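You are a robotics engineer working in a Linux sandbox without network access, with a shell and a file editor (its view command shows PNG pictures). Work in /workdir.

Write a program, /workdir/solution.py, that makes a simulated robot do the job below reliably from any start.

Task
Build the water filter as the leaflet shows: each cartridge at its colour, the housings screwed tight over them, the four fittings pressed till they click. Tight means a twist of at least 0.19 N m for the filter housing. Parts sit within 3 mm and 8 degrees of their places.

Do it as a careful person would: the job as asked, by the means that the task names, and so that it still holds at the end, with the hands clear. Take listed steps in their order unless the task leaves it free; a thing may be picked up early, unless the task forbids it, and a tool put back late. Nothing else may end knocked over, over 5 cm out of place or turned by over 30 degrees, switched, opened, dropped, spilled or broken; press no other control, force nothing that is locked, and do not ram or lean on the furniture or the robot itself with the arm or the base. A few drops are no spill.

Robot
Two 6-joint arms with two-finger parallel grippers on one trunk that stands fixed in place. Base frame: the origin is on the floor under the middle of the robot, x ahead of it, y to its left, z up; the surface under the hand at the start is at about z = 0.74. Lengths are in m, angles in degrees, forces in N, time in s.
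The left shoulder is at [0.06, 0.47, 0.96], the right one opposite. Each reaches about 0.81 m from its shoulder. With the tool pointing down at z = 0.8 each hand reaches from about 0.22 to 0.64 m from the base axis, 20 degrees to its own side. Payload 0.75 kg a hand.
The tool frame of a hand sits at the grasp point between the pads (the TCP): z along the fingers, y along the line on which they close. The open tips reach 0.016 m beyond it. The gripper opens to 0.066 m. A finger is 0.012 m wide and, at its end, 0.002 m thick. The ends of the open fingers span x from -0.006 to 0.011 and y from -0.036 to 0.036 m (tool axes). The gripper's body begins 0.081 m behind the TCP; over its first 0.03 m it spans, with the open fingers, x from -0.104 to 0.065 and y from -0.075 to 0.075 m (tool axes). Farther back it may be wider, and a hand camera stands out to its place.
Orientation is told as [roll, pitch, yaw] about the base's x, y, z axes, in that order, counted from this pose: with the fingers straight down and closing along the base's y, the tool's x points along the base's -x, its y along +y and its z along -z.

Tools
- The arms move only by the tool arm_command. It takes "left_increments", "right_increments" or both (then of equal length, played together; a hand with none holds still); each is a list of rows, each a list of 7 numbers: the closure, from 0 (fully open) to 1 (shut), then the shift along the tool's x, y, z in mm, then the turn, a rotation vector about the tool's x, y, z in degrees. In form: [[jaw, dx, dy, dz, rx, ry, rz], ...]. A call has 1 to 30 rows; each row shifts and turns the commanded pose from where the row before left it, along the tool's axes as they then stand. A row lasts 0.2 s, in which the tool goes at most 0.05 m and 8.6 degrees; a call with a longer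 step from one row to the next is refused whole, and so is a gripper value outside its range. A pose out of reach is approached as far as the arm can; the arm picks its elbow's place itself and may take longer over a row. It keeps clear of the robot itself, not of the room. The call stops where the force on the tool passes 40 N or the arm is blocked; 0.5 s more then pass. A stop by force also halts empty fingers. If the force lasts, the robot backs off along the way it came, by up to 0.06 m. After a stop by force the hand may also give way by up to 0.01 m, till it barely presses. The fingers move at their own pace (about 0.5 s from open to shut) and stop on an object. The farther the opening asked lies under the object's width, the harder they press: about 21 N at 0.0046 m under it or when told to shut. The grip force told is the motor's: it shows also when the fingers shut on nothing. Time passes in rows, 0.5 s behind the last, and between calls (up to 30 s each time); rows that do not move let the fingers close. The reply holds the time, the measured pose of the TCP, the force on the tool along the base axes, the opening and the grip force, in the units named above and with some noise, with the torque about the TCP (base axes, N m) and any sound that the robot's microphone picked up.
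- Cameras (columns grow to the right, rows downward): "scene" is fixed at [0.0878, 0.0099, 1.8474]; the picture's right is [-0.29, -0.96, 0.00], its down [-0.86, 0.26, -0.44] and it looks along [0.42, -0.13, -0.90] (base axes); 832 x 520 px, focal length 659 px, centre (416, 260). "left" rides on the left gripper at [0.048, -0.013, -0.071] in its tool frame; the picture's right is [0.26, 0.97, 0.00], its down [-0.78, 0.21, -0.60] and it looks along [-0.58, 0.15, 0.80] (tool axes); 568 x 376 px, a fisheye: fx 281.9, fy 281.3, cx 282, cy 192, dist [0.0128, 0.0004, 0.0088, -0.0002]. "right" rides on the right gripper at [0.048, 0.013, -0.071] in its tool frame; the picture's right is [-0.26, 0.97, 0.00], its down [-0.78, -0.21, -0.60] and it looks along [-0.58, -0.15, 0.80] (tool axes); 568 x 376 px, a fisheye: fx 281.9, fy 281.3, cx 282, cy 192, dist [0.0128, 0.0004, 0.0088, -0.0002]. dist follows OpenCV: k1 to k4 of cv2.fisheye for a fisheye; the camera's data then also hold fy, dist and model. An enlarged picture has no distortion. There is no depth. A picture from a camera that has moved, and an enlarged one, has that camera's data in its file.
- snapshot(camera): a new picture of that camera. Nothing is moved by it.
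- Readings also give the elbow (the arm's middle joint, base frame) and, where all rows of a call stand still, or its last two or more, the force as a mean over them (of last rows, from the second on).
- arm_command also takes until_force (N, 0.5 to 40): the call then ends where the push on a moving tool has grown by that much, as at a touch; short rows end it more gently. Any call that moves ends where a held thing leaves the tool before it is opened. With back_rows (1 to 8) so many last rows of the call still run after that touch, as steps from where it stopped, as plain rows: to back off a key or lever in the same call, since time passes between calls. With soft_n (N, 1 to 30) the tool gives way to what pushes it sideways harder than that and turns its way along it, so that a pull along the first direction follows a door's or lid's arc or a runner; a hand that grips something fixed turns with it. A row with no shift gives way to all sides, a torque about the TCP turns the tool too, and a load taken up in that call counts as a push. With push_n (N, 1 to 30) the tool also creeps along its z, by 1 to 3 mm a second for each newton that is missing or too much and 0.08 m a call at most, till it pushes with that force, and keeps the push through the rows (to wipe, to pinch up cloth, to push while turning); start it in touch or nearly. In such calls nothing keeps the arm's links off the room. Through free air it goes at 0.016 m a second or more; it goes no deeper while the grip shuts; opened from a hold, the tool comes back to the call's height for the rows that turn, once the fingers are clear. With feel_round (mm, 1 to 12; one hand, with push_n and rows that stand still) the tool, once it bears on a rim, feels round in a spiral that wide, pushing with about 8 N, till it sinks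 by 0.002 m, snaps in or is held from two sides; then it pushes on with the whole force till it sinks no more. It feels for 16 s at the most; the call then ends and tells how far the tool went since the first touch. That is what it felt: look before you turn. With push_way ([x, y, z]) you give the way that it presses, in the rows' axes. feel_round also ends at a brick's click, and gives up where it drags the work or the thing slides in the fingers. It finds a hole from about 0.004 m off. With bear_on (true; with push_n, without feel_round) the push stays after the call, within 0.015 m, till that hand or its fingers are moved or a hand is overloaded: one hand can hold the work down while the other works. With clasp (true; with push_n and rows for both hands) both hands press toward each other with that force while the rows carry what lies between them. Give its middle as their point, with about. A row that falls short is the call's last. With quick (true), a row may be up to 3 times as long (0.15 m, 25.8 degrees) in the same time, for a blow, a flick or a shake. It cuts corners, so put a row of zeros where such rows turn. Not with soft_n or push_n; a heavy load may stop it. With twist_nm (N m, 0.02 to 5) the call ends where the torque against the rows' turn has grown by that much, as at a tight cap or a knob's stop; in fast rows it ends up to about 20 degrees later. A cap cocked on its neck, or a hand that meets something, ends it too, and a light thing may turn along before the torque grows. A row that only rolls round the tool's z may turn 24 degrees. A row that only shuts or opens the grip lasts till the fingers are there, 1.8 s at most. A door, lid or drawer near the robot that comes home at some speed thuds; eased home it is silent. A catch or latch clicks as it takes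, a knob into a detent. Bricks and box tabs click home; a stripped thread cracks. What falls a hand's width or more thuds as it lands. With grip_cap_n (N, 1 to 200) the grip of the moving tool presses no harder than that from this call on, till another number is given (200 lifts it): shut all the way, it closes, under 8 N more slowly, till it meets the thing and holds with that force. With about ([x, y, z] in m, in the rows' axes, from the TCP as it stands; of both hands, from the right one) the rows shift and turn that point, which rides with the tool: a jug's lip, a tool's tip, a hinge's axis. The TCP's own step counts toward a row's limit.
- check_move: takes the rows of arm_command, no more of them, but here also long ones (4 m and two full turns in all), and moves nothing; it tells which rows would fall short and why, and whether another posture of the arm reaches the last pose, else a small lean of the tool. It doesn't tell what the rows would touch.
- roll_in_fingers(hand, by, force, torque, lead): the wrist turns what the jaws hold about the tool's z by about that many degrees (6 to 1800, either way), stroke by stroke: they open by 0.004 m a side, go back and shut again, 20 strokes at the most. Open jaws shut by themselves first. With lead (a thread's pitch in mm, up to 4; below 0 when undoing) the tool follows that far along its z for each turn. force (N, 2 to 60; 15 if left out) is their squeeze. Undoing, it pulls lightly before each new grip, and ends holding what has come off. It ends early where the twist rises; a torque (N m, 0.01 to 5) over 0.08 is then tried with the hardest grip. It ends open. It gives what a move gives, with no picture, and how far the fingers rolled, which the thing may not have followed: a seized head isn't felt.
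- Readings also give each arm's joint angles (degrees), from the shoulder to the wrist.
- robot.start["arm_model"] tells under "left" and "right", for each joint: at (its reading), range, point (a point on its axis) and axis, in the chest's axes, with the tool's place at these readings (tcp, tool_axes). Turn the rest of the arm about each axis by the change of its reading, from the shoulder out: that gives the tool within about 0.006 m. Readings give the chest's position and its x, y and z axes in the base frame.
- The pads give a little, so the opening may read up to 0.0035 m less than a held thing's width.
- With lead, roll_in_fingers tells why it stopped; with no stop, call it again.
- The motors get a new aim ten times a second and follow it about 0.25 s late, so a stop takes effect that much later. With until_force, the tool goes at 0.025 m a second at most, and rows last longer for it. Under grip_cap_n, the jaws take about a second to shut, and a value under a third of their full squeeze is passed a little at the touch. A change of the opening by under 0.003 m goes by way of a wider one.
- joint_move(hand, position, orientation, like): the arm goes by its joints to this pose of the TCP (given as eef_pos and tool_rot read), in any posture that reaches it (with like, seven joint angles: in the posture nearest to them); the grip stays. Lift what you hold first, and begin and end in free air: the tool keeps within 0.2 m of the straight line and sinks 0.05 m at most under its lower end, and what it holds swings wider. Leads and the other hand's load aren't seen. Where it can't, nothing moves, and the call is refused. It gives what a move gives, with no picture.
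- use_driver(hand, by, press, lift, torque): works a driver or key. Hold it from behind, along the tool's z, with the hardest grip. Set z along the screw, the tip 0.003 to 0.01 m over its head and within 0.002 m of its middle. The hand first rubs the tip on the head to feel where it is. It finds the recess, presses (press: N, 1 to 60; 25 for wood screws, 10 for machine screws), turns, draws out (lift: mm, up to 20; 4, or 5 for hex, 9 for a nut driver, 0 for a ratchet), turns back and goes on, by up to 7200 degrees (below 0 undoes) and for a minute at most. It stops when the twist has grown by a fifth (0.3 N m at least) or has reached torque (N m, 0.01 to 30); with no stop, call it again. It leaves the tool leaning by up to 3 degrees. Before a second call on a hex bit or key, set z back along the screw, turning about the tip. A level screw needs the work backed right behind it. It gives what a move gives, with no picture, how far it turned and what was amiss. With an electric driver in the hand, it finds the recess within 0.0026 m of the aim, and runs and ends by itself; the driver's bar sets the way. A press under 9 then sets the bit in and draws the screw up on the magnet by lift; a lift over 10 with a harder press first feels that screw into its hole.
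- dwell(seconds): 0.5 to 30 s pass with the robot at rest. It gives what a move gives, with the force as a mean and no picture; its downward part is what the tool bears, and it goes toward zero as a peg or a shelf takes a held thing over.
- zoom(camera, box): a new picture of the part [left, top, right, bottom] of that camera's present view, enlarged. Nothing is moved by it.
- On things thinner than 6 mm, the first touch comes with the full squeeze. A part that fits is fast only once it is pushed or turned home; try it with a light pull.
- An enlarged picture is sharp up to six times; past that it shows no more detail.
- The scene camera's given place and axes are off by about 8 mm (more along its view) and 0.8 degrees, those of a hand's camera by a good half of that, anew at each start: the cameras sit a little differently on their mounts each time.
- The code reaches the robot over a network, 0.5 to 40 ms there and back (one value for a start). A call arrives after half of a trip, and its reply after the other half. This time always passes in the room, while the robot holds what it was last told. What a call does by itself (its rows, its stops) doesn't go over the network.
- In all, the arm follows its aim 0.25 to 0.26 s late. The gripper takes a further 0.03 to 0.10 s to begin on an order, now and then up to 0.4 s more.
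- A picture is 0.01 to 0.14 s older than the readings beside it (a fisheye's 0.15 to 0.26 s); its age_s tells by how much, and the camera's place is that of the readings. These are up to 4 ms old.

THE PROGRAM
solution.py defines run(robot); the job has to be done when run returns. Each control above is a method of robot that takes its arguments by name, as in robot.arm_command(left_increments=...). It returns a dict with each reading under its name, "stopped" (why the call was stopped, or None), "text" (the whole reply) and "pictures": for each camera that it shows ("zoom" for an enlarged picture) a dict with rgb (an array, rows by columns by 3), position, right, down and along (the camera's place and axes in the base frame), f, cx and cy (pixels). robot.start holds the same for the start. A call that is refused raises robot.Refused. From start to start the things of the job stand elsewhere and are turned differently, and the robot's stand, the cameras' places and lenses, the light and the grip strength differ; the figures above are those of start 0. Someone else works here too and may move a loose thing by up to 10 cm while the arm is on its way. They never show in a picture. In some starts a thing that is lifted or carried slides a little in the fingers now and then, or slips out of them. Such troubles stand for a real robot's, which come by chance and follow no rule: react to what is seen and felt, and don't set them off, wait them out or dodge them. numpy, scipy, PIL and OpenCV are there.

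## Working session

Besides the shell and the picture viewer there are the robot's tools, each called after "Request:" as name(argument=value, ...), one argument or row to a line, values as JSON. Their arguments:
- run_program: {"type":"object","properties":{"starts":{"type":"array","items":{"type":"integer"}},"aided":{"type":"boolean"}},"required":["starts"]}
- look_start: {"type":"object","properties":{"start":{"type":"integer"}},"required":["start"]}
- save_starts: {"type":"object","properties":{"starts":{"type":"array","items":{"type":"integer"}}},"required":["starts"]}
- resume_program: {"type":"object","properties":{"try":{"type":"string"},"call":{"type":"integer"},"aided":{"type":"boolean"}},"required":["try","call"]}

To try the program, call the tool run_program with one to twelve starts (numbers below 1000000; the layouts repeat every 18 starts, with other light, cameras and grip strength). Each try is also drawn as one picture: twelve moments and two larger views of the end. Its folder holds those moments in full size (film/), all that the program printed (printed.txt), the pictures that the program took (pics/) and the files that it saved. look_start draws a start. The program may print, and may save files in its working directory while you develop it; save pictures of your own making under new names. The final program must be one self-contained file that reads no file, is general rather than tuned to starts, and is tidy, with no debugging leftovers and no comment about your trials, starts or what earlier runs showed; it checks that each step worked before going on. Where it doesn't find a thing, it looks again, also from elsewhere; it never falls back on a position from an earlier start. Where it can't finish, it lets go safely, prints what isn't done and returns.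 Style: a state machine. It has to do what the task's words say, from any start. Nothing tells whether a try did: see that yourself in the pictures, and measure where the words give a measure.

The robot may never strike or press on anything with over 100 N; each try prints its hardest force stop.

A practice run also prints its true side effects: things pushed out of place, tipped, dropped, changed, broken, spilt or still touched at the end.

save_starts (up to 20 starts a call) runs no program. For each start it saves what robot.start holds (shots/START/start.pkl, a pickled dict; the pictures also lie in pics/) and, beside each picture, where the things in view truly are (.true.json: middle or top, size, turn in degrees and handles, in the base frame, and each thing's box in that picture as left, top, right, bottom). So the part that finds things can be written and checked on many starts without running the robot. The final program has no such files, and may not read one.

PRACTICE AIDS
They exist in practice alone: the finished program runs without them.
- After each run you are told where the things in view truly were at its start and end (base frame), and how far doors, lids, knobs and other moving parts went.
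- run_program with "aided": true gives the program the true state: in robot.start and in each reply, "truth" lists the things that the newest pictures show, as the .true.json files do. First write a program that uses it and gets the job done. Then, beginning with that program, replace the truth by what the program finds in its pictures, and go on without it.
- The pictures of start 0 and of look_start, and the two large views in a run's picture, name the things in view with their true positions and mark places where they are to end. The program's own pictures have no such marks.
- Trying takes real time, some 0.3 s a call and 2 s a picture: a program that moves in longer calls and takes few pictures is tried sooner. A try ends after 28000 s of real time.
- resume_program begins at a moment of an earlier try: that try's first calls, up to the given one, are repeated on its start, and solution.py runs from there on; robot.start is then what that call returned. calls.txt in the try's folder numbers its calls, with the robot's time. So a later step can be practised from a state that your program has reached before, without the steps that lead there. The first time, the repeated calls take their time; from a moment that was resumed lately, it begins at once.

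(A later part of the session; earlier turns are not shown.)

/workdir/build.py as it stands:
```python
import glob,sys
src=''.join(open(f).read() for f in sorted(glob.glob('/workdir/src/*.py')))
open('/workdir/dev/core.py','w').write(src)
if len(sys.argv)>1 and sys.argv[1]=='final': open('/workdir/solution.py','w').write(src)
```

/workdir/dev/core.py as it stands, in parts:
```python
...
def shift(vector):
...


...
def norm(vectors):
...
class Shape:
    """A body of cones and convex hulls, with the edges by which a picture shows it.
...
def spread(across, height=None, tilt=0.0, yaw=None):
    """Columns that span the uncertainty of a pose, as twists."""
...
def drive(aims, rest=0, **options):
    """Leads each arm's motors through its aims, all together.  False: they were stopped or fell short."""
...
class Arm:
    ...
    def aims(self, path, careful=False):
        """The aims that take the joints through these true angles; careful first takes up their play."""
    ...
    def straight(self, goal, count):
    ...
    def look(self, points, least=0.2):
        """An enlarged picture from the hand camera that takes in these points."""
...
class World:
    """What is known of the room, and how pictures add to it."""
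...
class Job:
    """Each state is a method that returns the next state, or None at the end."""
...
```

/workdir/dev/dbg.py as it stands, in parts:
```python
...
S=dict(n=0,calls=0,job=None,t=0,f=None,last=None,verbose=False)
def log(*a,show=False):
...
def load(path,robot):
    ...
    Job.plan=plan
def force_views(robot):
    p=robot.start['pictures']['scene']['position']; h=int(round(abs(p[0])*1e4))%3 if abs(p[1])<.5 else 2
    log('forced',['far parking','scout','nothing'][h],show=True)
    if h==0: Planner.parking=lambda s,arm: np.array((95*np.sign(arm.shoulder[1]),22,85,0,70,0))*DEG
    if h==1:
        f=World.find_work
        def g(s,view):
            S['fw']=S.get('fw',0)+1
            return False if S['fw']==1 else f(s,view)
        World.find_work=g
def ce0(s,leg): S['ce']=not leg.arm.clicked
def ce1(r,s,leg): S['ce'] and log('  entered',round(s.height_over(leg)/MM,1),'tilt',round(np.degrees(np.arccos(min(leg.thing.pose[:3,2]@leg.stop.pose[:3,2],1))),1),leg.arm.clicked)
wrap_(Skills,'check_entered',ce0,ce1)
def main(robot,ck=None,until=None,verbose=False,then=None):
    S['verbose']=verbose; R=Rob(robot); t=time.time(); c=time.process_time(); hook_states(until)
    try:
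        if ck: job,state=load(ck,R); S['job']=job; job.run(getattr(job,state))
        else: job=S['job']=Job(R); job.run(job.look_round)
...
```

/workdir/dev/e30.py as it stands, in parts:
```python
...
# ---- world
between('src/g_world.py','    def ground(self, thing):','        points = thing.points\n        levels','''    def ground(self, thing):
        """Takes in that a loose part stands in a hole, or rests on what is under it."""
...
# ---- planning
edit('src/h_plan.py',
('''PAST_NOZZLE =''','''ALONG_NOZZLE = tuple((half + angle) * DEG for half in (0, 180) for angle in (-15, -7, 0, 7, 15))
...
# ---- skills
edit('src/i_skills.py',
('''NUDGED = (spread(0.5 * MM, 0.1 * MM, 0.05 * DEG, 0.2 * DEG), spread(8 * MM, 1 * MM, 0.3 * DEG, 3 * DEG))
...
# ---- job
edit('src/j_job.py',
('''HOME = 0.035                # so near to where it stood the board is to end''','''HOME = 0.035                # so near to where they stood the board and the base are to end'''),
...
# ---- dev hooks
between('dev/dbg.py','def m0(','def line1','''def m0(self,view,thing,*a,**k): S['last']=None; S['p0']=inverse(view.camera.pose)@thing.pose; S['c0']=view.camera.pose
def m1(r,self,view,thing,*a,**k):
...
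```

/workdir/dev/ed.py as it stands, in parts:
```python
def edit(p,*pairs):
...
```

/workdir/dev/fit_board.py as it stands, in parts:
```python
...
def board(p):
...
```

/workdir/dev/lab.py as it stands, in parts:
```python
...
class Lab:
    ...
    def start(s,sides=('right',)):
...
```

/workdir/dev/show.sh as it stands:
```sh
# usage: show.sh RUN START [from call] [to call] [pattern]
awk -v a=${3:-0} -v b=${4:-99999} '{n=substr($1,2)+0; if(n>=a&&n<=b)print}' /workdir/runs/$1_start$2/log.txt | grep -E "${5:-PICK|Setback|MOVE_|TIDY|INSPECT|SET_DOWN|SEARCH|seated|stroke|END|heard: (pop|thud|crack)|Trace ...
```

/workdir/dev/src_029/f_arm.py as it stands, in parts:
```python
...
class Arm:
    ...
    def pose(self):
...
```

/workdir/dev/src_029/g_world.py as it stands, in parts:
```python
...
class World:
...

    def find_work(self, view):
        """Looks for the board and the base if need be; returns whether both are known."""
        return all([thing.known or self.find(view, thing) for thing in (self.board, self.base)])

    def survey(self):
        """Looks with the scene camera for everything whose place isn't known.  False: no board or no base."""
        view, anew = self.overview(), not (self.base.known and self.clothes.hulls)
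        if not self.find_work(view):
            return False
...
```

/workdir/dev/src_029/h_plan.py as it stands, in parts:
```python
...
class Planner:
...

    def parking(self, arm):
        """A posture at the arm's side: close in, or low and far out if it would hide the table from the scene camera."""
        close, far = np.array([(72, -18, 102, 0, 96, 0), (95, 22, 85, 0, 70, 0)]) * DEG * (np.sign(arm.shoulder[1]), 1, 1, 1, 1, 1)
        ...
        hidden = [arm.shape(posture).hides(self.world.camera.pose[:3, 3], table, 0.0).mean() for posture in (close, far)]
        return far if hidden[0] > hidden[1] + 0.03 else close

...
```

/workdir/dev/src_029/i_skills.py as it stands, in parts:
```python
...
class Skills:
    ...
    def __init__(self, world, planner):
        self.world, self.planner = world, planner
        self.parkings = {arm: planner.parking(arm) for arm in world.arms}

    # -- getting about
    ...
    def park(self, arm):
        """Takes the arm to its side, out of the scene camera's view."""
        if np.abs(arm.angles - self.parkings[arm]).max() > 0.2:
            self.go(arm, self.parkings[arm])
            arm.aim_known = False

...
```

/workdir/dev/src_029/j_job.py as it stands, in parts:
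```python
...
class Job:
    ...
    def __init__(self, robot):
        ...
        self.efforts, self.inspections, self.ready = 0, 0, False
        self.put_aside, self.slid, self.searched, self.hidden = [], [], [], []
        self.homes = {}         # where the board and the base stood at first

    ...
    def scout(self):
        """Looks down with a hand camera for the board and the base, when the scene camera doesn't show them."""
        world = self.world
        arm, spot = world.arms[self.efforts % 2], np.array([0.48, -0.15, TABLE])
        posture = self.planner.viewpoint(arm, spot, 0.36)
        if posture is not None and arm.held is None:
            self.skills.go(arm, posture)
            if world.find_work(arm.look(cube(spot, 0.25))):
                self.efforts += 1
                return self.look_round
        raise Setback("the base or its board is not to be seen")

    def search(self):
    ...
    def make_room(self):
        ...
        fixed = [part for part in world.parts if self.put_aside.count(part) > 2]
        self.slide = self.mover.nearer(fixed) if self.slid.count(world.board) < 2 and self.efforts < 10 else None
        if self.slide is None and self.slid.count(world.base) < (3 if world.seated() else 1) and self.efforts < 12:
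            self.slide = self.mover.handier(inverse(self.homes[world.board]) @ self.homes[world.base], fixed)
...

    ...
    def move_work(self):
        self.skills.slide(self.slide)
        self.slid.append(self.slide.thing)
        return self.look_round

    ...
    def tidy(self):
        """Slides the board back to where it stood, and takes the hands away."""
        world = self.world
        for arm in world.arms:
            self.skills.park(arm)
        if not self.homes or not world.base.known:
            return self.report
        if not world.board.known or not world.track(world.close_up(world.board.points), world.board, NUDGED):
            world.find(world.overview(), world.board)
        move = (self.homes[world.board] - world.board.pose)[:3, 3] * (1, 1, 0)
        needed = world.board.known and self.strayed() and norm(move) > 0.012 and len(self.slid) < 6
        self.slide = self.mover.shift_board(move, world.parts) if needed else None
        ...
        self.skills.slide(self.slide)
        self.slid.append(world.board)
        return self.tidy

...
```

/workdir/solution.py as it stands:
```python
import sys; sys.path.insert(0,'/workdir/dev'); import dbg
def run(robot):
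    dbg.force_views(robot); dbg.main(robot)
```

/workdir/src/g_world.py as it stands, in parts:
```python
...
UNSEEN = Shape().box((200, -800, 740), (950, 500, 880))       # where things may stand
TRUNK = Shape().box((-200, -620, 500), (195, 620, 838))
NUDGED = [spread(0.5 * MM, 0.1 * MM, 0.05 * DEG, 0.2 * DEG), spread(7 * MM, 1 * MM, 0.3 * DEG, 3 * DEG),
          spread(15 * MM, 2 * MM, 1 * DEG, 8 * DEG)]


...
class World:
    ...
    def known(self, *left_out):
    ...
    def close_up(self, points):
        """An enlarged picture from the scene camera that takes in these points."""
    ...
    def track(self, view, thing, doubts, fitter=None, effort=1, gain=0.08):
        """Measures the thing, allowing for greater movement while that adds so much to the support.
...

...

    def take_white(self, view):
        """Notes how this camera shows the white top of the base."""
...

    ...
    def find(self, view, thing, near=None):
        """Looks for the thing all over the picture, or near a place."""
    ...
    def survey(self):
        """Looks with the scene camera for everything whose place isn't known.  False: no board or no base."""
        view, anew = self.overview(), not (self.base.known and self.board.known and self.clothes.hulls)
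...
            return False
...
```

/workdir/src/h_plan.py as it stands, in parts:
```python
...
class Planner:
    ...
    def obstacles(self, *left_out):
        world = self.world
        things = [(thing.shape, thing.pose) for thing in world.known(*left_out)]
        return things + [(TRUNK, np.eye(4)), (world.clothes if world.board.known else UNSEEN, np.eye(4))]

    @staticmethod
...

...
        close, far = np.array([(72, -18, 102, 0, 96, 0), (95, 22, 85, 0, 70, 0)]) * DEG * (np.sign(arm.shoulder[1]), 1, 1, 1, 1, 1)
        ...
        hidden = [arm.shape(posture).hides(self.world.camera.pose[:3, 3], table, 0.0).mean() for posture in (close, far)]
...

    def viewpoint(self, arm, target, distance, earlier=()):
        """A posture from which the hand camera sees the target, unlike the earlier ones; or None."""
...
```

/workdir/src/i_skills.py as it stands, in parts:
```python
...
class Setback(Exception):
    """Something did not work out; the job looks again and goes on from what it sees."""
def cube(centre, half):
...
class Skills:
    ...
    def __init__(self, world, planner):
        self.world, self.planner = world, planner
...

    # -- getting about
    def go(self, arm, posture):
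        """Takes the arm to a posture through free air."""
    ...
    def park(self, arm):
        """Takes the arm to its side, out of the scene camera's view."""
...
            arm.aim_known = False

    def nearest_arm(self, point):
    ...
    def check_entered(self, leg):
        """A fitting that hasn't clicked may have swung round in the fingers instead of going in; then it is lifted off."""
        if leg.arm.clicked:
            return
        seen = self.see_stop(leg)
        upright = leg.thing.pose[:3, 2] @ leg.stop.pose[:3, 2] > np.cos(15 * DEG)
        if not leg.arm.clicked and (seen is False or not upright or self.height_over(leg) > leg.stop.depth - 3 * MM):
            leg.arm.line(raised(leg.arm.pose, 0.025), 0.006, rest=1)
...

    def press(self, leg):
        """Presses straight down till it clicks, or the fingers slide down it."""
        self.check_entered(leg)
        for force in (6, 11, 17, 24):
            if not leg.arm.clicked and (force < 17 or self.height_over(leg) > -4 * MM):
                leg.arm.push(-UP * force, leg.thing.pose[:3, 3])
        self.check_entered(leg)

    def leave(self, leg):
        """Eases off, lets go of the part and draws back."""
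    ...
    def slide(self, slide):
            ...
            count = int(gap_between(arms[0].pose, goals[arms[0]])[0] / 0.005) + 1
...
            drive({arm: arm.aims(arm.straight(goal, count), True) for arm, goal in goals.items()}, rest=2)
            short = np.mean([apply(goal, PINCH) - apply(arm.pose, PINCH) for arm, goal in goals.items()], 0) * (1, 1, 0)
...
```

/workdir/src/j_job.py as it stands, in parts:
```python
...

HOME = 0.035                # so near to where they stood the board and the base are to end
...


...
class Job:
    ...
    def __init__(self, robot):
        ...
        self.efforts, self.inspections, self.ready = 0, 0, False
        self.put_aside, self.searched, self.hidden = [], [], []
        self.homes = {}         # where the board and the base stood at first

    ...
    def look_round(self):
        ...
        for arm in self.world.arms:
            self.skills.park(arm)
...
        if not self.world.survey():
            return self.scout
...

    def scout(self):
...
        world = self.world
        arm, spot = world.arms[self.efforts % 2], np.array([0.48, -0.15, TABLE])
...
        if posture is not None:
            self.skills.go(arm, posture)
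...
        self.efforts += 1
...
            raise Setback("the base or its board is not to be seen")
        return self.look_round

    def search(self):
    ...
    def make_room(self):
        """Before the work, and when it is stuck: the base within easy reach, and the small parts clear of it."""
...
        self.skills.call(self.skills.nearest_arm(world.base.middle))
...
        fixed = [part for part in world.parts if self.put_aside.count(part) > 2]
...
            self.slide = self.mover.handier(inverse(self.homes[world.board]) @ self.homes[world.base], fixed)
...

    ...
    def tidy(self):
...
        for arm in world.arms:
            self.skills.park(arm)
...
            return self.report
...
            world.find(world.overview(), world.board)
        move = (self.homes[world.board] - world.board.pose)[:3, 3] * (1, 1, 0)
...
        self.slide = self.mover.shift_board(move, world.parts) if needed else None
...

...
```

```bash
cd /workdir/dev; python3 - <<'EOF'
from ed import edit
NUD='''NUDGED = [spread(0.5 * MM, 0.1 * MM, 0.05 * DEG, 0.2 * DEG), spread(7 * MM, 1 * MM, 0.3 * DEG, 3 * DEG),
          spread(15 * MM, 2 * MM, 1 * DEG, 8 * DEG)]
'''
edit('src/i_skills.py',(NUD,''),
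('''        self.parkings = {arm: planner.parking(arm) for arm in world.arms}
''','''        self.parkings = {arm: planner.parkings(arm) for arm in world.arms}
        self.slid = []          # the board or the base, each time that it was slid
'''),
('''self.parkings[arm]).max() > 0.2:
            self.go(arm, self.parkings[arm])''','''self.parkings[arm][0]).max() > 0.2:
            self.go(arm, self.parkings[arm][0])'''),
('''            drive({arm: arm.aims(arm.straight(goal, count), True)''','''            self.slid.append(thing)
            drive({arm: arm.aims(arm.straight(goal, count), True)'''))
edit('src/h_plan.py',('''    def parking(self, arm):
        """A posture at the arm's side: close in, or low and far out if it would hide the table from the scene camera."""''',
'''    def parkings(self, arm):
        """Two postures at the arm's side; the one close in comes first unless it hides the table from the scene camera."""'''),
('return far if hidden[0] > hidden[1] + 0.03 else close','return [far, close] if hidden[0] > hidden[1] + 0.03 else [close, far]'))
edit('src/g_world.py',('''TRUNK = Shape().box((-200, -620, 500), (195, 620, 838))
''','''TRUNK = Shape().box((-200, -620, 500), (195, 620, 838))
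'''+NUD),
('''    def take_white(self, view):''','''    def recheck(self, thing):
        """Measures the board or the base with the scene camera, and forgets its place if it isn't there."""
        thing.known = thing.known and self.track(self.close_up(thing.points), thing, NUDGED) is not False

    def take_white(self, view):'''),
('''    def find_work(self, view):
        """Looks for the board and the base if need be; returns whether both are known."""
        return all([thing.known or self.find(view, thing) for thing in (self.board, self.base)])

''',''),
('''not (self.base.known and self.clothes.hulls)
        if not self.find_work(view):''','''not (self.base.known and self.board.known and self.clothes.hulls)
        if not all([thing.known or self.find(view, thing) for thing in (self.board, self.base)]):'''))
edit('src/j_job.py',
('self.put_aside, self.slid, self.searched, self.hidden = [], [], [], []','self.put_aside, self.searched, self.hidden = [], [], []'),
('''            self.skills.park(arm)
        if not self.world.survey():''','''            self.skills.park(arm)
        for thing in (self.world.board, self.world.base) if self.efforts else ():
            self.world.recheck(thing)
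        if not self.world.survey():'''),
('''        """Looks down with a hand camera for the board and the base, when the scene camera doesn't show them."""''',
'''        """The scene camera misses the board or the base: an arm will wait elsewhere, and its camera looks for the base."""'''),
('''        posture = self.planner.viewpoint(arm, spot, 0.36)
        if posture is not None and arm.held is None:
            self.skills.go(arm, posture)
            if world.find_work(arm.look(cube(spot, 0.25))):
                self.efforts += 1
                return self.look_round
        raise Setback("the base or its board is not to be seen")
''','''        self.skills.parkings[arm].reverse()
        posture = None if world.base.known or self.holding() else self.planner.viewpoint(arm, spot, 0.36)
        if posture is not None:
            self.skills.go(arm, posture)
            world.find(arm.look(cube(spot, 0.25)), world.base)
        self.efforts += 1
        if self.efforts >= self.PATIENCE:
            raise Setback("the base or its board is not to be seen")
        return self.look_round
'''),
('''        world = self.world
        self.skills.call(self.skills.nearest_arm(world.base.middle))
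        self.homes = self.homes or {thing: thing.pose for thing in (world.board, world.base)}
''','''        world, slid = self.world, self.skills.slid
        self.skills.call(self.skills.nearest_arm(world.base.middle))
        self.homes.setdefault(world.base, world.base.pose)
        if world.board not in slid:
            self.homes[world.board] = world.board.pose
'''),
('if self.slid.count(world.board) < 2','if slid.count(world.board) < 2'),
('and self.slid.count(world.base) <','and slid.count(world.base) <'),
('''        self.slid.append(self.slide.thing)
''',''),
('''        """Slides the board back to where it stood, and takes the hands away."""
        world = self.world
''','''        """Slides the board back, if it was slid from its place, and takes the hands away."""
        world, slid = self.world, self.skills.slid
'''),
('''        if not self.homes or not world.base.known:
            return self.report
        if not world.board.known or not world.track(world.close_up(world.board.points), world.board, NUDGED):
''','''        if world.board not in slid or not world.base.known:
            return self.report
        world.recheck(world.board)
        if not world.board.known:
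'''),
('norm(move) > 0.012 and len(self.slid) < 6','0.012 < norm(move) < FARTHEST and len(slid) < 6'),
('''        self.slid.append(world.board)
''',''),
('''are to end
''','''are to end
FARTHEST = 0.22             # the board is never slid so far; a longer way back is a false measure
'''))
EOF
cd ..; grep -n "slid\b\|\.parking\|find_work" src/*.py; sed -n '/def nearer/,/def handier/p' src/h_slide.py; sed -n '/def shift_board/,/^$/p' src/h_slide.py; grep -h MOVE_WORK runs/029_start*/log.txt runs/027_start*/log.txt| cut -c1-100
```

```text
src/i_skills.py:25:        self.parkings = {arm: planner.parkings(arm) for arm in world.arms}
src/i_skills.py:26:        self.slid = []          # the board or the base, each time that it was slid
src/i_skills.py:47:        if np.abs(arm.angles - self.parkings[arm][0]).max() > 0.2:
src/i_skills.py:48:            self.go(arm, self.parkings[arm][0])
src/i_skills.py:410:            self.slid.append(thing)
src/j_job.py:6:FARTHEST = 0.22             # the board is never slid so far; a longer way back is a false measure
src/j_job.py:96:        self.skills.parkings[arm].reverse()
src/j_job.py:212:        world, slid = self.world, self.skills.slid
src/j_job.py:215:        if world.board not in slid:
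src/j_job.py:218:        self.slide = self.mover.nearer(fixed) if slid.count(world.board) < 2 and self.efforts < 10 else None
src/j_job.py:219:        if self.slide is None and slid.count(world.base) < (3 if world.seated() else 1) and self.efforts < 12:
src/j_job.py:360:        """Slides the board back, if it was slid from its place, and takes the hands away."""
src/j_job.py:361:        world, slid = self.world, self.skills.slid
src/j_job.py:364:        if world.board not in slid or not world.base.known:
src/j_job.py:370:        needed = world.board.known and self.strayed() and 0.012 < norm(move) < FARTHEST and len(slid) < 6
    def nearer(self, fixed):
        """A slide of the board toward the robot, if one pays."""
        board = self.world.board.pose
        most = min(apply(board, np.array(HOLDERS) * MM)[:, 0].min() - self.NEAREST, 0.11)
        lengths = [length for length in (0.03, 0.06, 0.085) if length < most - 0.018]
        lengths += [length for length in most - np.array([0.011, 0.005, 0]) if length > 0.012]
        moves = [-unit(board[:3, 1] * (1, 1, 0)) * length for length in lengths]
        return self.most_useful([(shift(move), 5 * norm(move), partial(self.shift_board, move, fixed)) for move in moves])

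    def handier(self, home, fixed):
    def shift_board(self, move, fixed):
        """A slide of the board by so much, or None."""
        board = self.world.board

[42 t76] MOVE_WORK ('board', -0.101, 0, [], 3.3)
[86 t160] MOVE_WORK ('filter base', -0.0, 10, [], 2.1)
[48 t88] MOVE_WORK ('board', -0.105, 0, [], 2.7)
[32 t54] MOVE_WORK ('board', -0.1, 0, [], 3.3)
[74 t138] MOVE_WORK ('filter base', -0.0, 10, [], 2.2)
[57 t123] MOVE_WORK ('board', -0.1, 0, [], 3.3)
[86 t183] MOVE_WORK ('filter base', -0.0, 10, [], 2.1)
[32 t55] MOVE_WORK ('board', -0.101, 0, [], 3.3)
[75 t138] MOVE_WORK ('filter base', -0.0, 10, [], 2.2)
[48 t82] MOVE_WORK ('board', -0.11, 0, [], 2.7)
[103 t197] MOVE_WORK ('board', -0.085, 0, [], 2.7)
[54 t122] MOVE_WORK ('board', -0.11, 0, [], 3.0)
[32 t49] MOVE_WORK ('board', -0.085, 0, [], 2.9)
[107 t214] MOVE_WORK ('board', -0.11, 0, [], 3.7)
[135 t268] MOVE_WORK ('filter base', 0.0, -10, [], 2.2)
[93 t174] MOVE_WORK ('board', -0.076, 0, [], 4.3)
[32 t51] MOVE_WORK ('board', -0.085, 0, [], 2.8)
[74 t124] MOVE_WORK ('board', -0.025, 0, [], 4.1)
[107 t176] MOVE_WORK ('filter base', -0.0, 10, [], 2.2)
```

```bash
cd /workdir; W=130 sh dev/show.sh 029 171 640 690 'PICK|push|lower|entered|seated|heard|Setback|ease|grip'; sed -n '/def listen/,/^$/p' src/f_arm.py; cd dev; python3 - <<'EOF'
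from ed import edit
edit('src/i_skills.py',('''        """Presses straight down till it clicks, or the fingers slide down it."""
        self.check_entered(leg)
''','''        """Presses straight down till it clicks, or the fingers slide down it."""
'''),
('''        if leg.arm.clicked:
            return
        seen = self.see_stop(leg)
''','''        seen = self.see_stop(leg)
'''),
('''if not leg.arm.clicked and (seen is False or not upright or self.height_over(leg) > leg.stop.depth - 3 * MM):''',
 '''if seen is False or not upright or self.height_over(leg) > leg.stop.depth - 3 * MM:'''),
('''leg.thing.pose[:3, 3])
        self.check_entered(leg)
''','''leg.thing.pose[:3, 3])
        if not leg.arm.clicked:
            self.check_entered(leg)
'''))
edit('src/j_job.py',('''FARTHEST = 0.22             # the board is never slid so far; a longer way back is a false measure''','''FARTHEST = 0.24             # the board is never slid so far; a longer way back would be a false measure'''))
EOF
cd ..; sed -n '/def check_entered/,/def leave/p' src/i_skills.py
```

```text
[643 t1001] grip 0 gap 0.0165 32.6 F [-5.4, 4.6, 4.7]
[655 t1024] !! heard: snap 
[655 t1024] lower inlet elbow -> 0.2 aside [0. 0.] off [0.3 0.1 0.2] sight [ 0.9 -0.3 -0.4]
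[656 t1025] push [-0. -0. -1.5] F [-1.7, 3.7, 8.7] [-104.6 -37.7 -12.8]
[657 t1027] !! heard: pop 
[657 t1027] grip 0.032 gap 0.0316 0.0 F [2.1, -3.5, -1.1]
[659 t1029] seated inlet elbow True [-104.6 -38. -13. ] tilt 0.3 yaw 178.7
[659 t1029] Setback: the inlet elbow does not sit in its place.
[661 t1029] PICK inlet elbow left w18 57>57 filter base c5.0
[669 t1045] !! heard: snap 
[669 t1045] grip 0 gap 0.0163 32.7 F [-0.4, -1.9, 5.3]
[672 t1048] !! heard: pop 
[681 t1060] !! heard: snap 
[681 t1060] push [-0. -0. -5.] F [3.9, -4.0, 5.3] [-102. -40.5 -11.6]
[681 t1060] ease True 13.3 1.4
[681 t1060] lower inlet elbow -> 1.4 aside [0. 0.] off [-2.1 2.4 1.4] sight [ 0.8 -0.3 -0.5]
[682 t1061] push [-0. -0. -1.5] F [-2.9, 4.1, 8.0] [-101.9 -40.8 -12.3]
[683 t1063] grip 0.032 gap 0.0316 0.1 F [3.8, -4.7, -0.6]
[685 t1065] seated inlet elbow True [-102.4 -38.5 -11.3] tilt 0.4 yaw 175.1
[686 t1065] PICK spout right w25 36>65 board c5.4
    def listen(self, reply):
        for line in reply["text"].splitlines():
            for sound in re.findall("snap|click|pop", line) if line.startswith("heard") else []:
                self.clicked = sound != "pop"

    def check_entered(self, leg):
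        """A fitting that hasn't clicked may have swung round in the fingers instead of going in; then it is lifted off."""
        seen = self.see_stop(leg)
        upright = leg.thing.pose[:3, 2] @ leg.stop.pose[:3, 2] > np.cos(15 * DEG)
        if seen is False or not upright or self.height_over(leg) > leg.stop.depth - 3 * MM:
            leg.arm.line(raised(leg.arm.pose, 0.025), 0.006, rest=1)
            self.see_held(leg, leg.arm.look(leg.thing.points))
            raise Setback(f"the {leg.thing.kind.name} has missed its hole")

    def press(self, leg):
        """Presses straight down till it clicks, or the fingers slide down it."""
        for force in (6, 11, 17, 24):
            if not leg.arm.clicked and (force < 17 or self.height_over(leg) > -4 * MM):
                leg.arm.push(-UP * force, leg.thing.pose[:3, 3])
        if not leg.arm.clicked:
            self.check_entered(leg)

    def leave(self, leg):
```

```bash
cd /workdir; python3 - <<'EOF'
s=open('dev/dbg.py').read()
a=s.index('def force_views'); b=s.index('def ce0')
s=s[:a]+'''def force_views(robot):
    p=robot.start['pictures']['scene']['position']; h=int(round(abs(p[0])*1e4))%3
    log('forced',['board missed','base missed','board misfit'][h],show=True)
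    f=World.find
    def g(s,view,thing,*a):
        if h<2 and thing is (s.board,s.base)[h] and not S.get('fw'): S['fw']=1; return False
        return f(s,view,thing,*a)
    World.find=g
    if h==2:
        lr=Job.look_round
        def look_round(s):
            r=lr(s)
            if not S.get('fw'):
                S['fw']=1; s.world.board.local=shift(np.array([.06,.3,0]))@s.world.board.local; s.efforts=1; return s.look_round
            return r
        Job.look_round=look_round
'''+s[b:]
open('dev/dbg.py','w').write(s)
open('solution.py','w').write('''import sys; sys.path.insert(0,'/workdir/dev'); import dbg
def run(robot):
    dbg.force_views(robot); dbg.main(robot,until=lambda job,name: name in ('pick','move_work'))
''')
EOF
python3 build.py; python3 -m pyflakes dev/core.py 2>&1 | head; python3 - <<'EOF'
import json
for r in ('029_start175','029_start171','029_start166','029_start178','029_start207','029_start174','029_start176'):
    p=json.load(open(f'/workdir/runs/{r}/pics/000_scene.json'))['position']; print(r,int(round(abs(p[0])*1e4))%3)
EOF
```

```text
python3.13: No module named pyflakes
029_start175 1
029_start171 1
029_start166 2
029_start178 0
029_start207 0
029_start174 2
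029_start176 2
```

Request:
run_program(
  starts=[175,171,166,178,207],
  aided=true,
)

```text
start 175: the program ran to its end; ended at 72 s after 44 calls; force stops 0; side effects: none; picture: runs/030_start175/film.png
truly, at the start (base frame, m): filter base middle [0.531, -0.057, 0.778], turned 173.0 degrees; sediment cartridge middle [0.435, 0.126, 0.795], turned -105.0 degrees; carbon cartridge middle [0.53, 0.155, 0.795], turned -90.0 degrees; fine cartridge middle [0.622, 0.112, 0.795], turned -21.0 degrees; filter housing middle [0.473, -0.292, 0.804], turned 100.0 degrees; filter housing middle [0.495, -0.4, 0.804], turned 20.0 degrees; filter housing middle [0.588, -0.291, 0.804], turned 65.0 degrees; vent stopper middle [0.396, 0.182, 0.763], turned 121.0 degrees; tap knob middle [0.431, -0.202, 0.758], turned -158.0 degrees; inlet elbow middle [0.52, 0.086, 0.757], turned 91.0 degrees; spout middle [0.358, -0.07, 0.759], turned -111.0 degrees; water filter parts board middle [0.48, -0.12, 0.752], turned -90.0 degrees; red long-sleeved top middle [0.55, 0.298, 0.768], its own corners (two of the hem, then the upper outer ends) [[0.563, 0.214, 0.744], [0.519, 0.223, 0.741], [0.477, 0.302, 0.755], [0.548, 0.358, 0.755]], the middle of its top edge [0.469, 0.319, 0.753], 15% lying open
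truly, at the end (base frame, m): filter base middle [0.531, -0.057, 0.778], turned 173.0 degrees; sediment cartridge middle [0.435, 0.126, 0.795], turned -105.0 degrees; carbon cartridge middle [0.53, 0.155, 0.795], turned -90.0 degrees; fine cartridge middle [0.622, 0.112, 0.795], turned -21.0 degrees; filter housing middle [0.473, -0.292, 0.804], turned 100.0 degrees; filter housing middle [0.495, -0.4, 0.804], turned 20.0 degrees; filter housing middle [0.588, -0.291, 0.804], turned 65.0 degrees; vent stopper middle [0.396, 0.182, 0.763], turned 121.0 degrees; tap knob middle [0.431, -0.202, 0.758], turned -158.0 degrees; inlet elbow middle [0.52, 0.086, 0.757], turned 91.0 degrees; spout middle [0.358, -0.07, 0.759], turned -111.0 degrees; water filter parts board middle [0.48, -0.12, 0.752], turned -90.0 degrees; water filter leaflet middle [0.853, -0.058, 0.873], turned -72.0 degrees; red long-sleeved top middle [0.55, 0.298, 0.768], its own corners (two of the hem, then the upper outer ends) [[0.563, 0.214, 0.744], [0.519, 0.223, 0.741], [0.477, 0.302, 0.755], [0.548, 0.358, 0.755]], the middle of its top edge [0.469, 0.319, 0.753], 15% lying open
[0] forced base missed
[44] END t72 real 170 cpu 41 .......... setbacks 0

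start 171: the program ran to its end; ended at 77 s after 43 calls; force stops 0; side effects: none; picture: runs/030_start171/film.png
truly, at the start (base frame, m): filter base middle [0.591, -0.086, 0.776], turned 176.0 degrees; sediment cartridge middle [0.377, 0.034, 0.795], turned -51.0 degrees; carbon cartridge middle [0.523, 0.12, 0.795], turned -174.0 degrees; fine cartridge middle [0.579, 0.041, 0.795], turned -179.0 degrees; filter housing middle [0.487, -0.261, 0.804], turned -42.0 degrees; filter housing middle [0.515, -0.397, 0.804], turned -90.0 degrees; filter housing middle [0.616, -0.273, 0.804], turned 122.0 degrees; vent stopper middle [0.474, 0.166, 0.763], turned 111.0 degrees; tap knob middle [0.585, -0.393, 0.758], turned 36.0 degrees; inlet elbow middle [0.39, -0.079, 0.757], turned 124.0 degrees; spout middle [0.366, -0.388, 0.759], turned 44.0 degrees; folded teal t-shirt middle [0.423, -0.558, 0.771], turned -89.0 degrees; folded teal t-shirt middle [0.417, -0.552, 0.75], turned -91.0 degrees; water filter parts board middle [0.465, -0.117, 0.752], turned -90.0 degrees; yellow t-shirt middle [0.644, -0.545, 0.769], its own corners (two of the hem, then the upper outer ends) [[0.692, -0.565, 0.742], [0.626, -0.559, 0.741], [0.558, -0.565, 0.741], [0.709, -0.507, 0.741]], the middle of its top edge [0.589, -0.53, 0.762], 20% lying open
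truly, at the end (base frame, m): filter base middle [0.591, -0.086, 0.776], turned 176.0 degrees; sediment cartridge middle [0.377, 0.034, 0.795], turned -51.0 degrees; carbon cartridge middle [0.523, 0.12, 0.795], turned -174.0 degrees; fine cartridge middle [0.579, 0.041, 0.795], turned -179.0 degrees; filter housing middle [0.487, -0.261, 0.804], turned -42.0 degrees; filter housing middle [0.515, -0.397, 0.804], turned -90.0 degrees; filter housing middle [0.616, -0.273, 0.804], turned 122.0 degrees; vent stopper middle [0.474, 0.166, 0.763], turned 111.0 degrees; tap knob middle [0.585, -0.393, 0.758], turned 36.0 degrees; inlet elbow middle [0.39, -0.079, 0.757], turned 124.0 degrees; spout middle [0.366, -0.388, 0.759], turned 44.0 degrees; water filter parts board middle [0.465, -0.117, 0.752], turned -90.0 degrees; water filter leaflet middle [0.882, -0.114, 0.873], turned -88.0 degrees; red long-sleeved top middle [0.55, 0.298, 0.768], its own corners (two of the hem, then the upper outer ends) [[0.563, 0.214, 0.744], [0.519, 0.223, 0.741], [0.477, 0.302, 0.755], [0.548, 0.358, 0.755]], the middle of its top edge [0.469, 0.319, 0.753], 15% lying open
[0] forced base missed
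[43] END t76 real 177 cpu 45 .......... setbacks 0

start 166: the program ran to its end; ended at 70 s after 38 calls; force stops 0; side effects: none; picture: runs/030_start166/film.png
truly, at the start (base frame, m): filter base middle [0.399, -0.216, 0.778], turned -164.0 degrees; sediment cartridge middle [0.382, 0.025, 0.795], turned 39.0 degrees; carbon cartridge middle [0.498, 0.102, 0.795], turned -102.0 degrees; fine cartridge middle [0.557, -0.015, 0.795], turned -7.0 degrees; filter housing middle [0.454, -0.364, 0.804], turned -48.0 degrees; filter housing middle [0.48, -0.45, 0.804], turned -90.0 degrees; filter housing middle [0.654, -0.328, 0.774], turned -86.0 degrees; vent stopper middle [0.289, -0.068, 0.763], turned 81.0 degrees; tap knob middle [0.249, 0.025, 0.754], turned -151.0 degrees; inlet elbow middle [0.484, -0.003, 0.757], turned 25.0 degrees; spout middle [0.606, -0.206, 0.754], turned -169.0 degrees; water filter parts board middle [0.43, -0.17, 0.752], turned -90.0 degrees; red long-sleeved top middle [0.5, 0.248, 0.768], its own corners (two of the hem, then the upper outer ends) [[0.513, 0.164, 0.744], [0.469, 0.173, 0.741], [0.427, 0.252, 0.755], [0.498, 0.308, 0.755]], the middle of its top edge [0.419, 0.269, 0.753], 15% lying open
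truly, at the end (base frame, m): filter base middle [0.399, -0.216, 0.778], turned -164.0 degrees; sediment cartridge middle [0.382, 0.025, 0.795], turned 39.0 degrees; carbon cartridge middle [0.498, 0.102, 0.795], turned -102.0 degrees; fine cartridge middle [0.557, -0.015, 0.795], turned -7.0 degrees; filter housing middle [0.454, -0.364, 0.804], turned -48.0 degrees; filter housing middle [0.48, -0.45, 0.804], turned -90.0 degrees; filter housing middle [0.654, -0.328, 0.774], turned -86.0 degrees; vent stopper middle [0.289, -0.068, 0.763], turned 81.0 degrees; tap knob middle [0.249, 0.025, 0.754], turned -151.0 degrees; inlet elbow middle [0.484, -0.003, 0.757], turned 25.0 degrees; spout middle [0.606, -0.206, 0.754], turned -169.0 degrees; water filter parts board middle [0.43, -0.17, 0.752], turned -90.0 degrees; folded teal t-shirt middle [0.373, -0.608, 0.771], turned -89.0 degrees; water filter leaflet middle [0.825, -0.229, 0.873], turned -103.0 degrees
[0] forced board misfit
[38] END t68 real 167 cpu 40 .......... setbacks 0

start 178: the program ran to its end; ended at 58 s after 41 calls; force stops 0; side effects: none; picture: runs/030_start178/film.png
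truly, at the start (base frame, m): filter base middle [0.377, -0.227, 0.778], turned 12.0 degrees; sediment cartridge middle [0.374, -0.062, 0.795], turned -23.0 degrees; carbon cartridge middle [0.482, 0.069, 0.795], turned -164.0 degrees; fine cartridge middle [0.545, -0.046, 0.795], turned -45.0 degrees; filter housing middle [0.396, -0.392, 0.804], turned -54.0 degrees; filter housing middle [0.48, -0.45, 0.804], turned -90.0 degrees; filter housing middle [0.576, -0.379, 0.804], turned -32.0 degrees; vent stopper middle [0.438, -0.013, 0.763], turned -135.0 degrees; tap knob middle [0.66, -0.214, 0.749], turned -26.0 degrees; inlet elbow middle [0.586, 0.039, 0.757], turned 134.0 degrees; spout middle [0.312, -0.365, 0.763], turned 94.0 degrees; red long-sleeved top middle [0.5, 0.248, 0.768], its own corners (two of the hem, then the upper outer ends) [[0.513, 0.164, 0.744], [0.469, 0.173, 0.741], [0.427, 0.252, 0.755], [0.498, 0.308, 0.755]], the middle of its top edge [0.419, 0.269, 0.753], 15% lying open; folded teal t-shirt middle [0.373, -0.608, 0.771], turned -89.0 degrees; water filter parts board middle [0.43, -0.17, 0.752], turned -90.0 degrees; folded teal t-shirt middle [0.367, -0.602, 0.75], turned -91.0 degrees
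truly, at the end (base frame, m): filter base middle [0.377, -0.227, 0.778], turned 12.0 degrees; sediment cartridge middle [0.374, -0.062, 0.795], turned -23.0 degrees; carbon cartridge middle [0.482, 0.069, 0.795], turned -164.0 degrees; fine cartridge middle [0.545, -0.046, 0.795], turned -45.0 degrees; filter housing middle [0.396, -0.392, 0.804], turned -54.0 degrees; filter housing middle [0.48, -0.45, 0.804], turned -90.0 degrees; filter housing middle [0.576, -0.379, 0.804], turned -32.0 degrees; vent stopper middle [0.438, -0.013, 0.763], turned -135.0 degrees; tap knob middle [0.66, -0.214, 0.749], turned -26.0 degrees; inlet elbow middle [0.586, 0.039, 0.757], turned 134.0 degrees; spout middle [0.312, -0.365, 0.763], turned 94.0 degrees; water filter parts board middle [0.43, -0.17, 0.752], turned -90.0 degrees; folded teal t-shirt middle [0.373, -0.608, 0.771], turned -89.0 degrees; folded teal t-shirt middle [0.367, -0.602, 0.75], turned -91.0 degrees; water filter leaflet middle [0.796, -0.1, 0.873], turned -91.0 degrees; yellow t-shirt middle [0.594, -0.595, 0.769], its own corners (two of the hem, then the upper outer ends) [[0.642, -0.615, 0.742], [0.576, -0.609, 0.741], [0.508, -0.615, 0.741], [0.659, -0.557, 0.741]], the middle of its top edge [0.539, -0.58, 0.762], 20% lying open
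[0] forced board missed
[41] END t56 real 153 cpu 34 .......... setbacks 0

start 207: the program ran to its end; ended at 150 s after 72 calls; force stops 0; side effects: none; picture: runs/030_start207/film.png
truly, at the start (base frame, m): filter base middle [0.591, -0.086, 0.776], turned 176.0 degrees; sediment cartridge middle [0.377, 0.034, 0.795], turned -51.0 degrees; carbon cartridge middle [0.523, 0.12, 0.795], turned -174.0 degrees; fine cartridge middle [0.579, 0.041, 0.795], turned -179.0 degrees; filter housing middle [0.487, -0.261, 0.804], turned -42.0 degrees; filter housing middle [0.515, -0.397, 0.804], turned -90.0 degrees; filter housing middle [0.616, -0.273, 0.804], turned 122.0 degrees; vent stopper middle [0.474, 0.166, 0.763], turned 111.0 degrees; tap knob middle [0.585, -0.393, 0.758], turned 36.0 degrees; inlet elbow middle [0.39, -0.079, 0.757], turned 124.0 degrees; spout middle [0.366, -0.388, 0.759], turned 44.0 degrees; water filter parts board middle [0.465, -0.117, 0.752], turned -90.0 degrees; folded teal t-shirt middle [0.423, -0.558, 0.771], turned -89.0 degrees; folded teal t-shirt middle [0.417, -0.552, 0.75], turned -91.0 degrees; yellow t-shirt middle [0.644, -0.545, 0.769], its own corners (two of the hem, then the upper outer ends) [[0.692, -0.565, 0.742], [0.626, -0.559, 0.741], [0.558, -0.565, 0.741], [0.709, -0.507, 0.741]], the middle of its top edge [0.589, -0.53, 0.762], 20% lying open; red long-sleeved top middle [0.55, 0.298, 0.768], its own corners (two of the hem, then the upper outer ends) [[0.563, 0.214, 0.744], [0.519, 0.223, 0.741], [0.477, 0.302, 0.755], [0.548, 0.358, 0.755]], the middle of its top edge [0.469, 0.319, 0.753], 15% lying open
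truly, at the end (base frame, m): filter base middle [0.591, -0.086, 0.776], turned 176.0 degrees; sediment cartridge middle [0.377, 0.034, 0.795], turned -51.0 degrees; carbon cartridge middle [0.523, 0.12, 0.795], turned -174.0 degrees; fine cartridge middle [0.579, 0.041, 0.795], turned -179.0 degrees; filter housing middle [0.487, -0.261, 0.804], turned -42.0 degrees; filter housing middle [0.515, -0.397, 0.804], turned -90.0 degrees; filter housing middle [0.616, -0.273, 0.804], turned 122.0 degrees; vent stopper middle [0.474, 0.166, 0.763], turned 111.0 degrees; tap knob middle [0.585, -0.393, 0.758], turned 36.0 degrees; inlet elbow middle [0.39, -0.079, 0.757], turned 124.0 degrees; spout middle [0.366, -0.388, 0.759], turned 44.0 degrees; water filter parts board middle [0.465, -0.117, 0.752], turned -90.0 degrees; water filter leaflet middle [0.882, -0.114, 0.873], turned -88.0 degrees; folded teal t-shirt middle [0.423, -0.558, 0.771], turned -89.0 degrees; yellow t-shirt middle [0.644, -0.545, 0.769], its own corners (two of the hem, then the upper outer ends) [[0.692, -0.565, 0.742], [0.626, -0.559, 0.741], [0.558, -0.565, 0.741], [0.709, -0.507, 0.741]], the middle of its top edge [0.589, -0.53, 0.762], 20% lying open; folded teal t-shirt middle [0.417, -0.552, 0.75], turned -91.0 degrees
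[0] forced board missed
[72] END t149 real 303 cpu 52 .......... setbacks 0
```

```bash
cd /workdir; for s in 175 171 166 178 207; do echo == $s; W=150 sh dev/show.sh 030 $s 0 999 'SCOUT|LOOK_ROUND|survey|board|not there|useful|Setback|go |needs' | head -22; done
```

```text
== 175
[0 t0] LOOK_ROUND 
[2 t9] go right [-72 -18 102 0 96 0] err [-0.3 0.3 -1.2] [-0. 0.1 0.3]
[4 t15] go left [ 72 -18 102 0 96 0] err [ 0. -1.2 -1.7] [-0.2 0.4 -0.1]
[8 t15] see#1 board True sup 0.86 n 456 st 0.9 [-5.6 0.4 -6.2] [-0.1 0.5 -0. ]
[8 t15] survey boa(484,-127,749;0) bas?(0,0,0;0) lea?(0,70,132;0) car?(0,0,46;0) car?(0,0,46;0) car?(0,0,46;0) hou?(0,0,56;0) hou?(0,0,56;0) hou?(0,0,
[8 t15] SCOUT 
[10 t22] go right [ 36 23 67 0 90 -24] err [-0. -1.7 -0.8] [0. 0.4 0.2]
[11 t22] LOOK_ROUND 
[12 t36] go right [-95 22 85 0 70 0] err [-0.2 1.5 -3.1] [ 0. -0.1 0. ]
[13 t36] see#3 board True sup 0.88 n 447 st 0.4 [0. 0. 0.] [-0. 0. -0.]
[32 t36] survey boa(482,-119,749;0) bas(532,-57,783;0) lea(838,-62,871;2) car(624,113,795;1) car(531,156,795;0) car(436,128,795;2) hou(475,-293,805;1)
[36 t60] go right [ 26 41 65 36 62 102] err [ 1.8 0.2 -1.4] [-0.1 0.1 -0.1]
[39 t66] go right [44 37 66 -5 60 16] err [-0.2 -0.9 -2.7] [-0.2 0.2 -0.1]
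[42 t72] go right [ 47 45 50 -14 73 -131] err [ 0. -0.5 -2.2] [-0.3 -0.1 -0. ]
[44 t72] useful 63.8 ('board', -0.099, 0, [], 3.1) 6.3
== 171
[0 t0] LOOK_ROUND 
[2 t8] go right [-72 -18 102 0 96 0] err [ 0.4 1.2 -0.7] [ 0.2 -0.2 -0.1]
[4 t15] go left [ 72 -18 102 0 96 0] err [-0.1 -0. -2. ] [-0.4 0.3 -0.2]
[8 t15] see#1 board True sup 0.88 n 538 st 0.5 [ 4.1 5.1 -0.4] [-0.1 0.4 -0. ]
[8 t15] survey boa(477,-107,749;0) bas?(0,0,0;0) lea?(0,70,132;0) car?(0,0,46;0) car?(0,0,46;0) car?(0,0,46;0) hou?(0,0,56;0) hou?(0,0,56;0) hou?(0,0,
[8 t15] SCOUT 
[10 t23] go right [ 36 22 68 0 90 -24] err [-0.7 -1.2 -0. ] [-0.1 -0. 0. ]
[11 t23] LOOK_ROUND 
[12 t37] go right [-95 22 85 0 70 0] err [-0.2 -1. -1.8] [0.3 0.1 0. ]
[13 t37] see#3 board True sup 0.92 n 353 st 0.6 [0.3 0. 0.1] [-0. -0. -0.]
[31 t37] survey boa(471,-105,749;0) bas(596,-75,781;1) lea(870,-104,872;1) car(584,53,795;0) car(528,132,795;0) car(382,45,795;1) hou(621,-263,805;0) 
[35 t65] go right [ 22 56 37 33 75 106] err [-0.7 0.4 -2.7] [-0.3 0.4 0. ]
[38 t70] go right [38 46 50 -3 66 9] err [ 0.8 -0.9 0.2] [-0.1 0.3 -0.1]
[41 t76] go right [ 48 39 71 -33 50 -115] err [ 1.7 -0.7 0.7] [ 0. -0.1 -0.2]
[43 t76] useful 95.1 ('board', -0.102, 0, [], 3.3) 21.8
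== 166
[0 t0] forced board misfit
[0 t0] LOOK_ROUND 
[2 t11] go right [-95 22 85 0 70 0] err [ 0.9 2.1 -1.1] [ 0.3 -0. 0.1]
[4 t18] go left [ 72 -18 102 0 96 0] err [-0.8 -0.2 -1.6] [-0.2 0.1 -0. ]
[8 t18] see#1 board True sup 0.87 n 873 st 1.0 [ 0.9 4.1 -1.2] [-0.4 -0.6 -3.3]
[20 t18] survey boa(431,-164,748;0) bas(400,-209,782;0) lea(806,-219,874;2) car(557,-9,795;1) car(498,107,795;1) car(382,30,795;1) hou(477,-449,812;1)
[20 t18] LOOK_ROUND 
[21 t18] see#14 board False sup 0.08 n 673 st 3.3 [-10.7 1.8 -0.1] [-0. -0. -0.1]
[21 t18] see#15 board False sup 0.07 n 645 st 1.8 [-10. -4.5 -0.3] [-0. 0. -2.8]
[21 t18] see#16 board False sup 0.33 n 616 st 4.0 [-60.2 -11.2 -0.7] [ 0.1 -0.1 -0. ]
[26 t18] see#18 board True sup 0.92 n 754 st 1.3 [ 8.9 -5.4 -1. ] [ 0.1 -0. 0.2]
[26 t18] survey boa(430,-164,749;0) bas(400,-209,782;0) lea(806,-219,874;2) car(557,-9,795;1) car(498,108,795;1) car(382,30,795;1) hou(477,-449,813;1)
[29 t56] go right [32 33 71 9 92 31] err [-1. -0.3 -1.9] [-0.1 0.2 0.1]
[32 t60] go right [ 26 10 106 19 58 107] err [-1.3 0.3 -1.2] [ 0.1 -0. 0.1]
[35 t68] go right [ 49 20 91 -18 76 -66] err [-0.2 -0.6 -1.3] [-0.2 0. -0.1]
[37 t68] useful 1.6 None None
[37 t68] useful 1.6 None None
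== 178
[0 t0] forced board missed
[0 t0] LOOK_ROUND 
[2 t7] go right [-72 -18 102 0 96 0] err [ 0. -0.2 1.5] [-0.3 0. 0.1]
[4 t11] go left [ 72 -18 102 0 96 0] err [ 1.1 -0.7 -2. ] [-0.2 0.1 -0.2]
[8 t11] survey boa?(0,0,0;0) bas(383,-221,782;0) lea?(0,70,132;0) car?(0,0,46;0) car?(0,0,46;0) car?(0,0,46;0) hou?(0,0,56;0) hou?(0,0,56;0) hou?(0,0,
[8 t11] SCOUT 
[8 t11] LOOK_ROUND 
[10 t21] go right [-95 22 85 0 70 0] err [ 0.4 0.7 -1.8] [ 0.3 -0.1 -0.2]
[15 t21] see#3 board True sup 0.93 n 640 st 1.5 [ 0.7 7.7 -3.3] [-0.1 0.1 -0.3]
[29 t21] survey boa(439,-163,748;0) bas(384,-220,784;0) lea(785,-96,872;1) car(554,-40,795;0) car(491,76,795;0) car(383,-55,795;1) hou(583,-374,805;0)
[32 t47] go right [32 29 77 9 90 30] err [-0.5 -0.1 -0.7] [-0. -0. -0.1]
[35 t52] go right [ 50 16 97 -18 74 -64] err [-0.8 -0.7 -0.6] [-0.2 0.3 0.1]
[38 t56] go right [ 36 14 97 0 69 -144] err [-0.9 -0.3 -1.2] [-0. 0.1 0.1]
[40 t56] useful 1.7 None None
[40 t56] useful 1.7 None None
== 207
[0 t0] forced board missed
[0 t0] LOOK_ROUND 
[2 t9] go right [-72 -18 102 0 96 0] err [ 2.1 1. -1.8] [0.1 0. 0.2]
[4 t16] go left [ 72 -18 102 0 96 0] err [ 0.7 0.6 -1.1] [-0.3 0.3 -0.1]
[8 t16] survey boa?(0,0,0;0) bas(600,-91,782;0) lea?(0,70,132;0) car?(0,0,46;0) car?(0,0,46;0) car?(0,0,46;0) hou?(0,0,56;0) hou?(0,0,56;0) hou?(0,0,5
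[8 t16] SCOUT 
[8 t16] LOOK_ROUND 
[10 t26] go right [-95 22 85 0 70 0] err [-0.3 1.6 -1.6] [0.3 0.1 0.1]
[15 t26] see#3 board True sup 0.92 n 623 st 1.0 [-6. 7. 0.5] [-0.5 -0. 0.3]
[28 t26] survey boa(474,-113,749;0) bas(599,-81,782;0) lea(871,-113,868;1) car(587,46,795;0) car(531,126,795;1) car(384,39,795;1) hou(623,-267,815;1) 
[31 t56] go left [-41 53 46 -14 49 25] err [-0.7 -0.2 -0.9] [ 0.3 0.1 -0.2]
[34 t58] go left [-52 53 45 16 50 -29] err [ 0.2 0.4 -0.6] [ 0.1 -0. -0. ]
[37 t61] go left [-58 33 91 66 23 -83] err [ 0. 0.4 -2.8] [0.2 0. 0.2]
[40 t66] go left [-45 32 74 -18 79 -71] err [ 0.1 -0.1 1. ] [-0.1 0. -0. ]
[42 t73] go left [ 72 -18 102 0 96 0] err [ 0.6 2.3 -1.1] [-0.4 0.1 -0. ]
[45 t81] go right [ 21 54 40 34 75 105] err [-0.4 -0.5 -3.6] [-0.1 0.2 0.1]
[48 t87] go right [38 43 54 -3 64 9] err [ 0.4 -0.6 0.1] [-0.2 -0.1 0.1]
[51 t93] go right [ 47 38 70 -33 51 -116] err [ 0. -0.7 -0.2] [ 0. 0. -0.3]
[54 t97] go right [ 60 37 68 -9 91 -29] err [0.6 0.8 0.5] [ 0.1 -0.1 0.1]
[56 t104] go right [-95 22 85 0 70 0] err [ 1. 2. -0.8] [ 0. -0.1 -0.2]
[58 t109] go left [-30 17 99 -9 80 -27] err [ 1.7 -0.4 -0.9] [ 0. -0.1 0.3]
[60 t114] go left [ 72 -18 102 0 96 0] err [ 0.4 0.1 -1.7] [-0. 0.1 -0.1]
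```

```bash
cd /workdir; rm -rf dev/src_031; cp -r src dev/src_031; python3 build.py final; cp solution.py dev/final_031.py; python3 -c "import ast;ast.parse(open('solution.py').read())"; head -30 solution.py; grep -nE "open\(|pickle|dbg|truth|/workdir|imwrite|print\(" solution.py; python3 - <<'EOF'
import sys,builtins,symtable,dis,types
sys.path.insert(0,'/workdir'); import solution as m
def walk(c):
    for i in dis.get_instructions(c):
        if i.opname=='LOAD_GLOBAL' and not hasattr(m,i.argval) and not hasattr(builtins,i.argval): print('undefined',i.argval,c.co_name)
    for k in c.co_consts:
        if isinstance(k,types.CodeType): walk(k)
walk(compile(open('/workdir/solution.py').read(),'s','exec'))
EOF
```

```text
"""Builds the water filter with two arms, as a state machine over what the cameras show.

Every part has a shape model.  The scene camera finds the parts, the hand cameras measure each
part against the fingers or against the filter base, and a planner picks grasps that are in reach
and clear of everything else.  Lengths are in metres, angles in radians, poses are 4 x 4 matrices.
"""
import os
import re
import time

os.environ.setdefault("OPENBLAS_NUM_THREADS", "1")

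from contextlib import contextmanager
from dataclasses import dataclass
from functools import partial

import cv2
import numpy as np
from scipy.sparse.csgraph import dijkstra
from scipy.spatial import ConvexHull
from scipy.spatial.transform import Rotation

cv2.setNumThreads(1)

DEG = np.pi / 180
MM = 1e-3
UP = np.array([0.0, 0.0, 1.0])


# ---------------------------------------------------------------------------------- geometry
2592:                print(f"Setback: {trouble}.")
2925:        print(f"Not done: {', '.join(left)}." if left else "The filter is built.")
```

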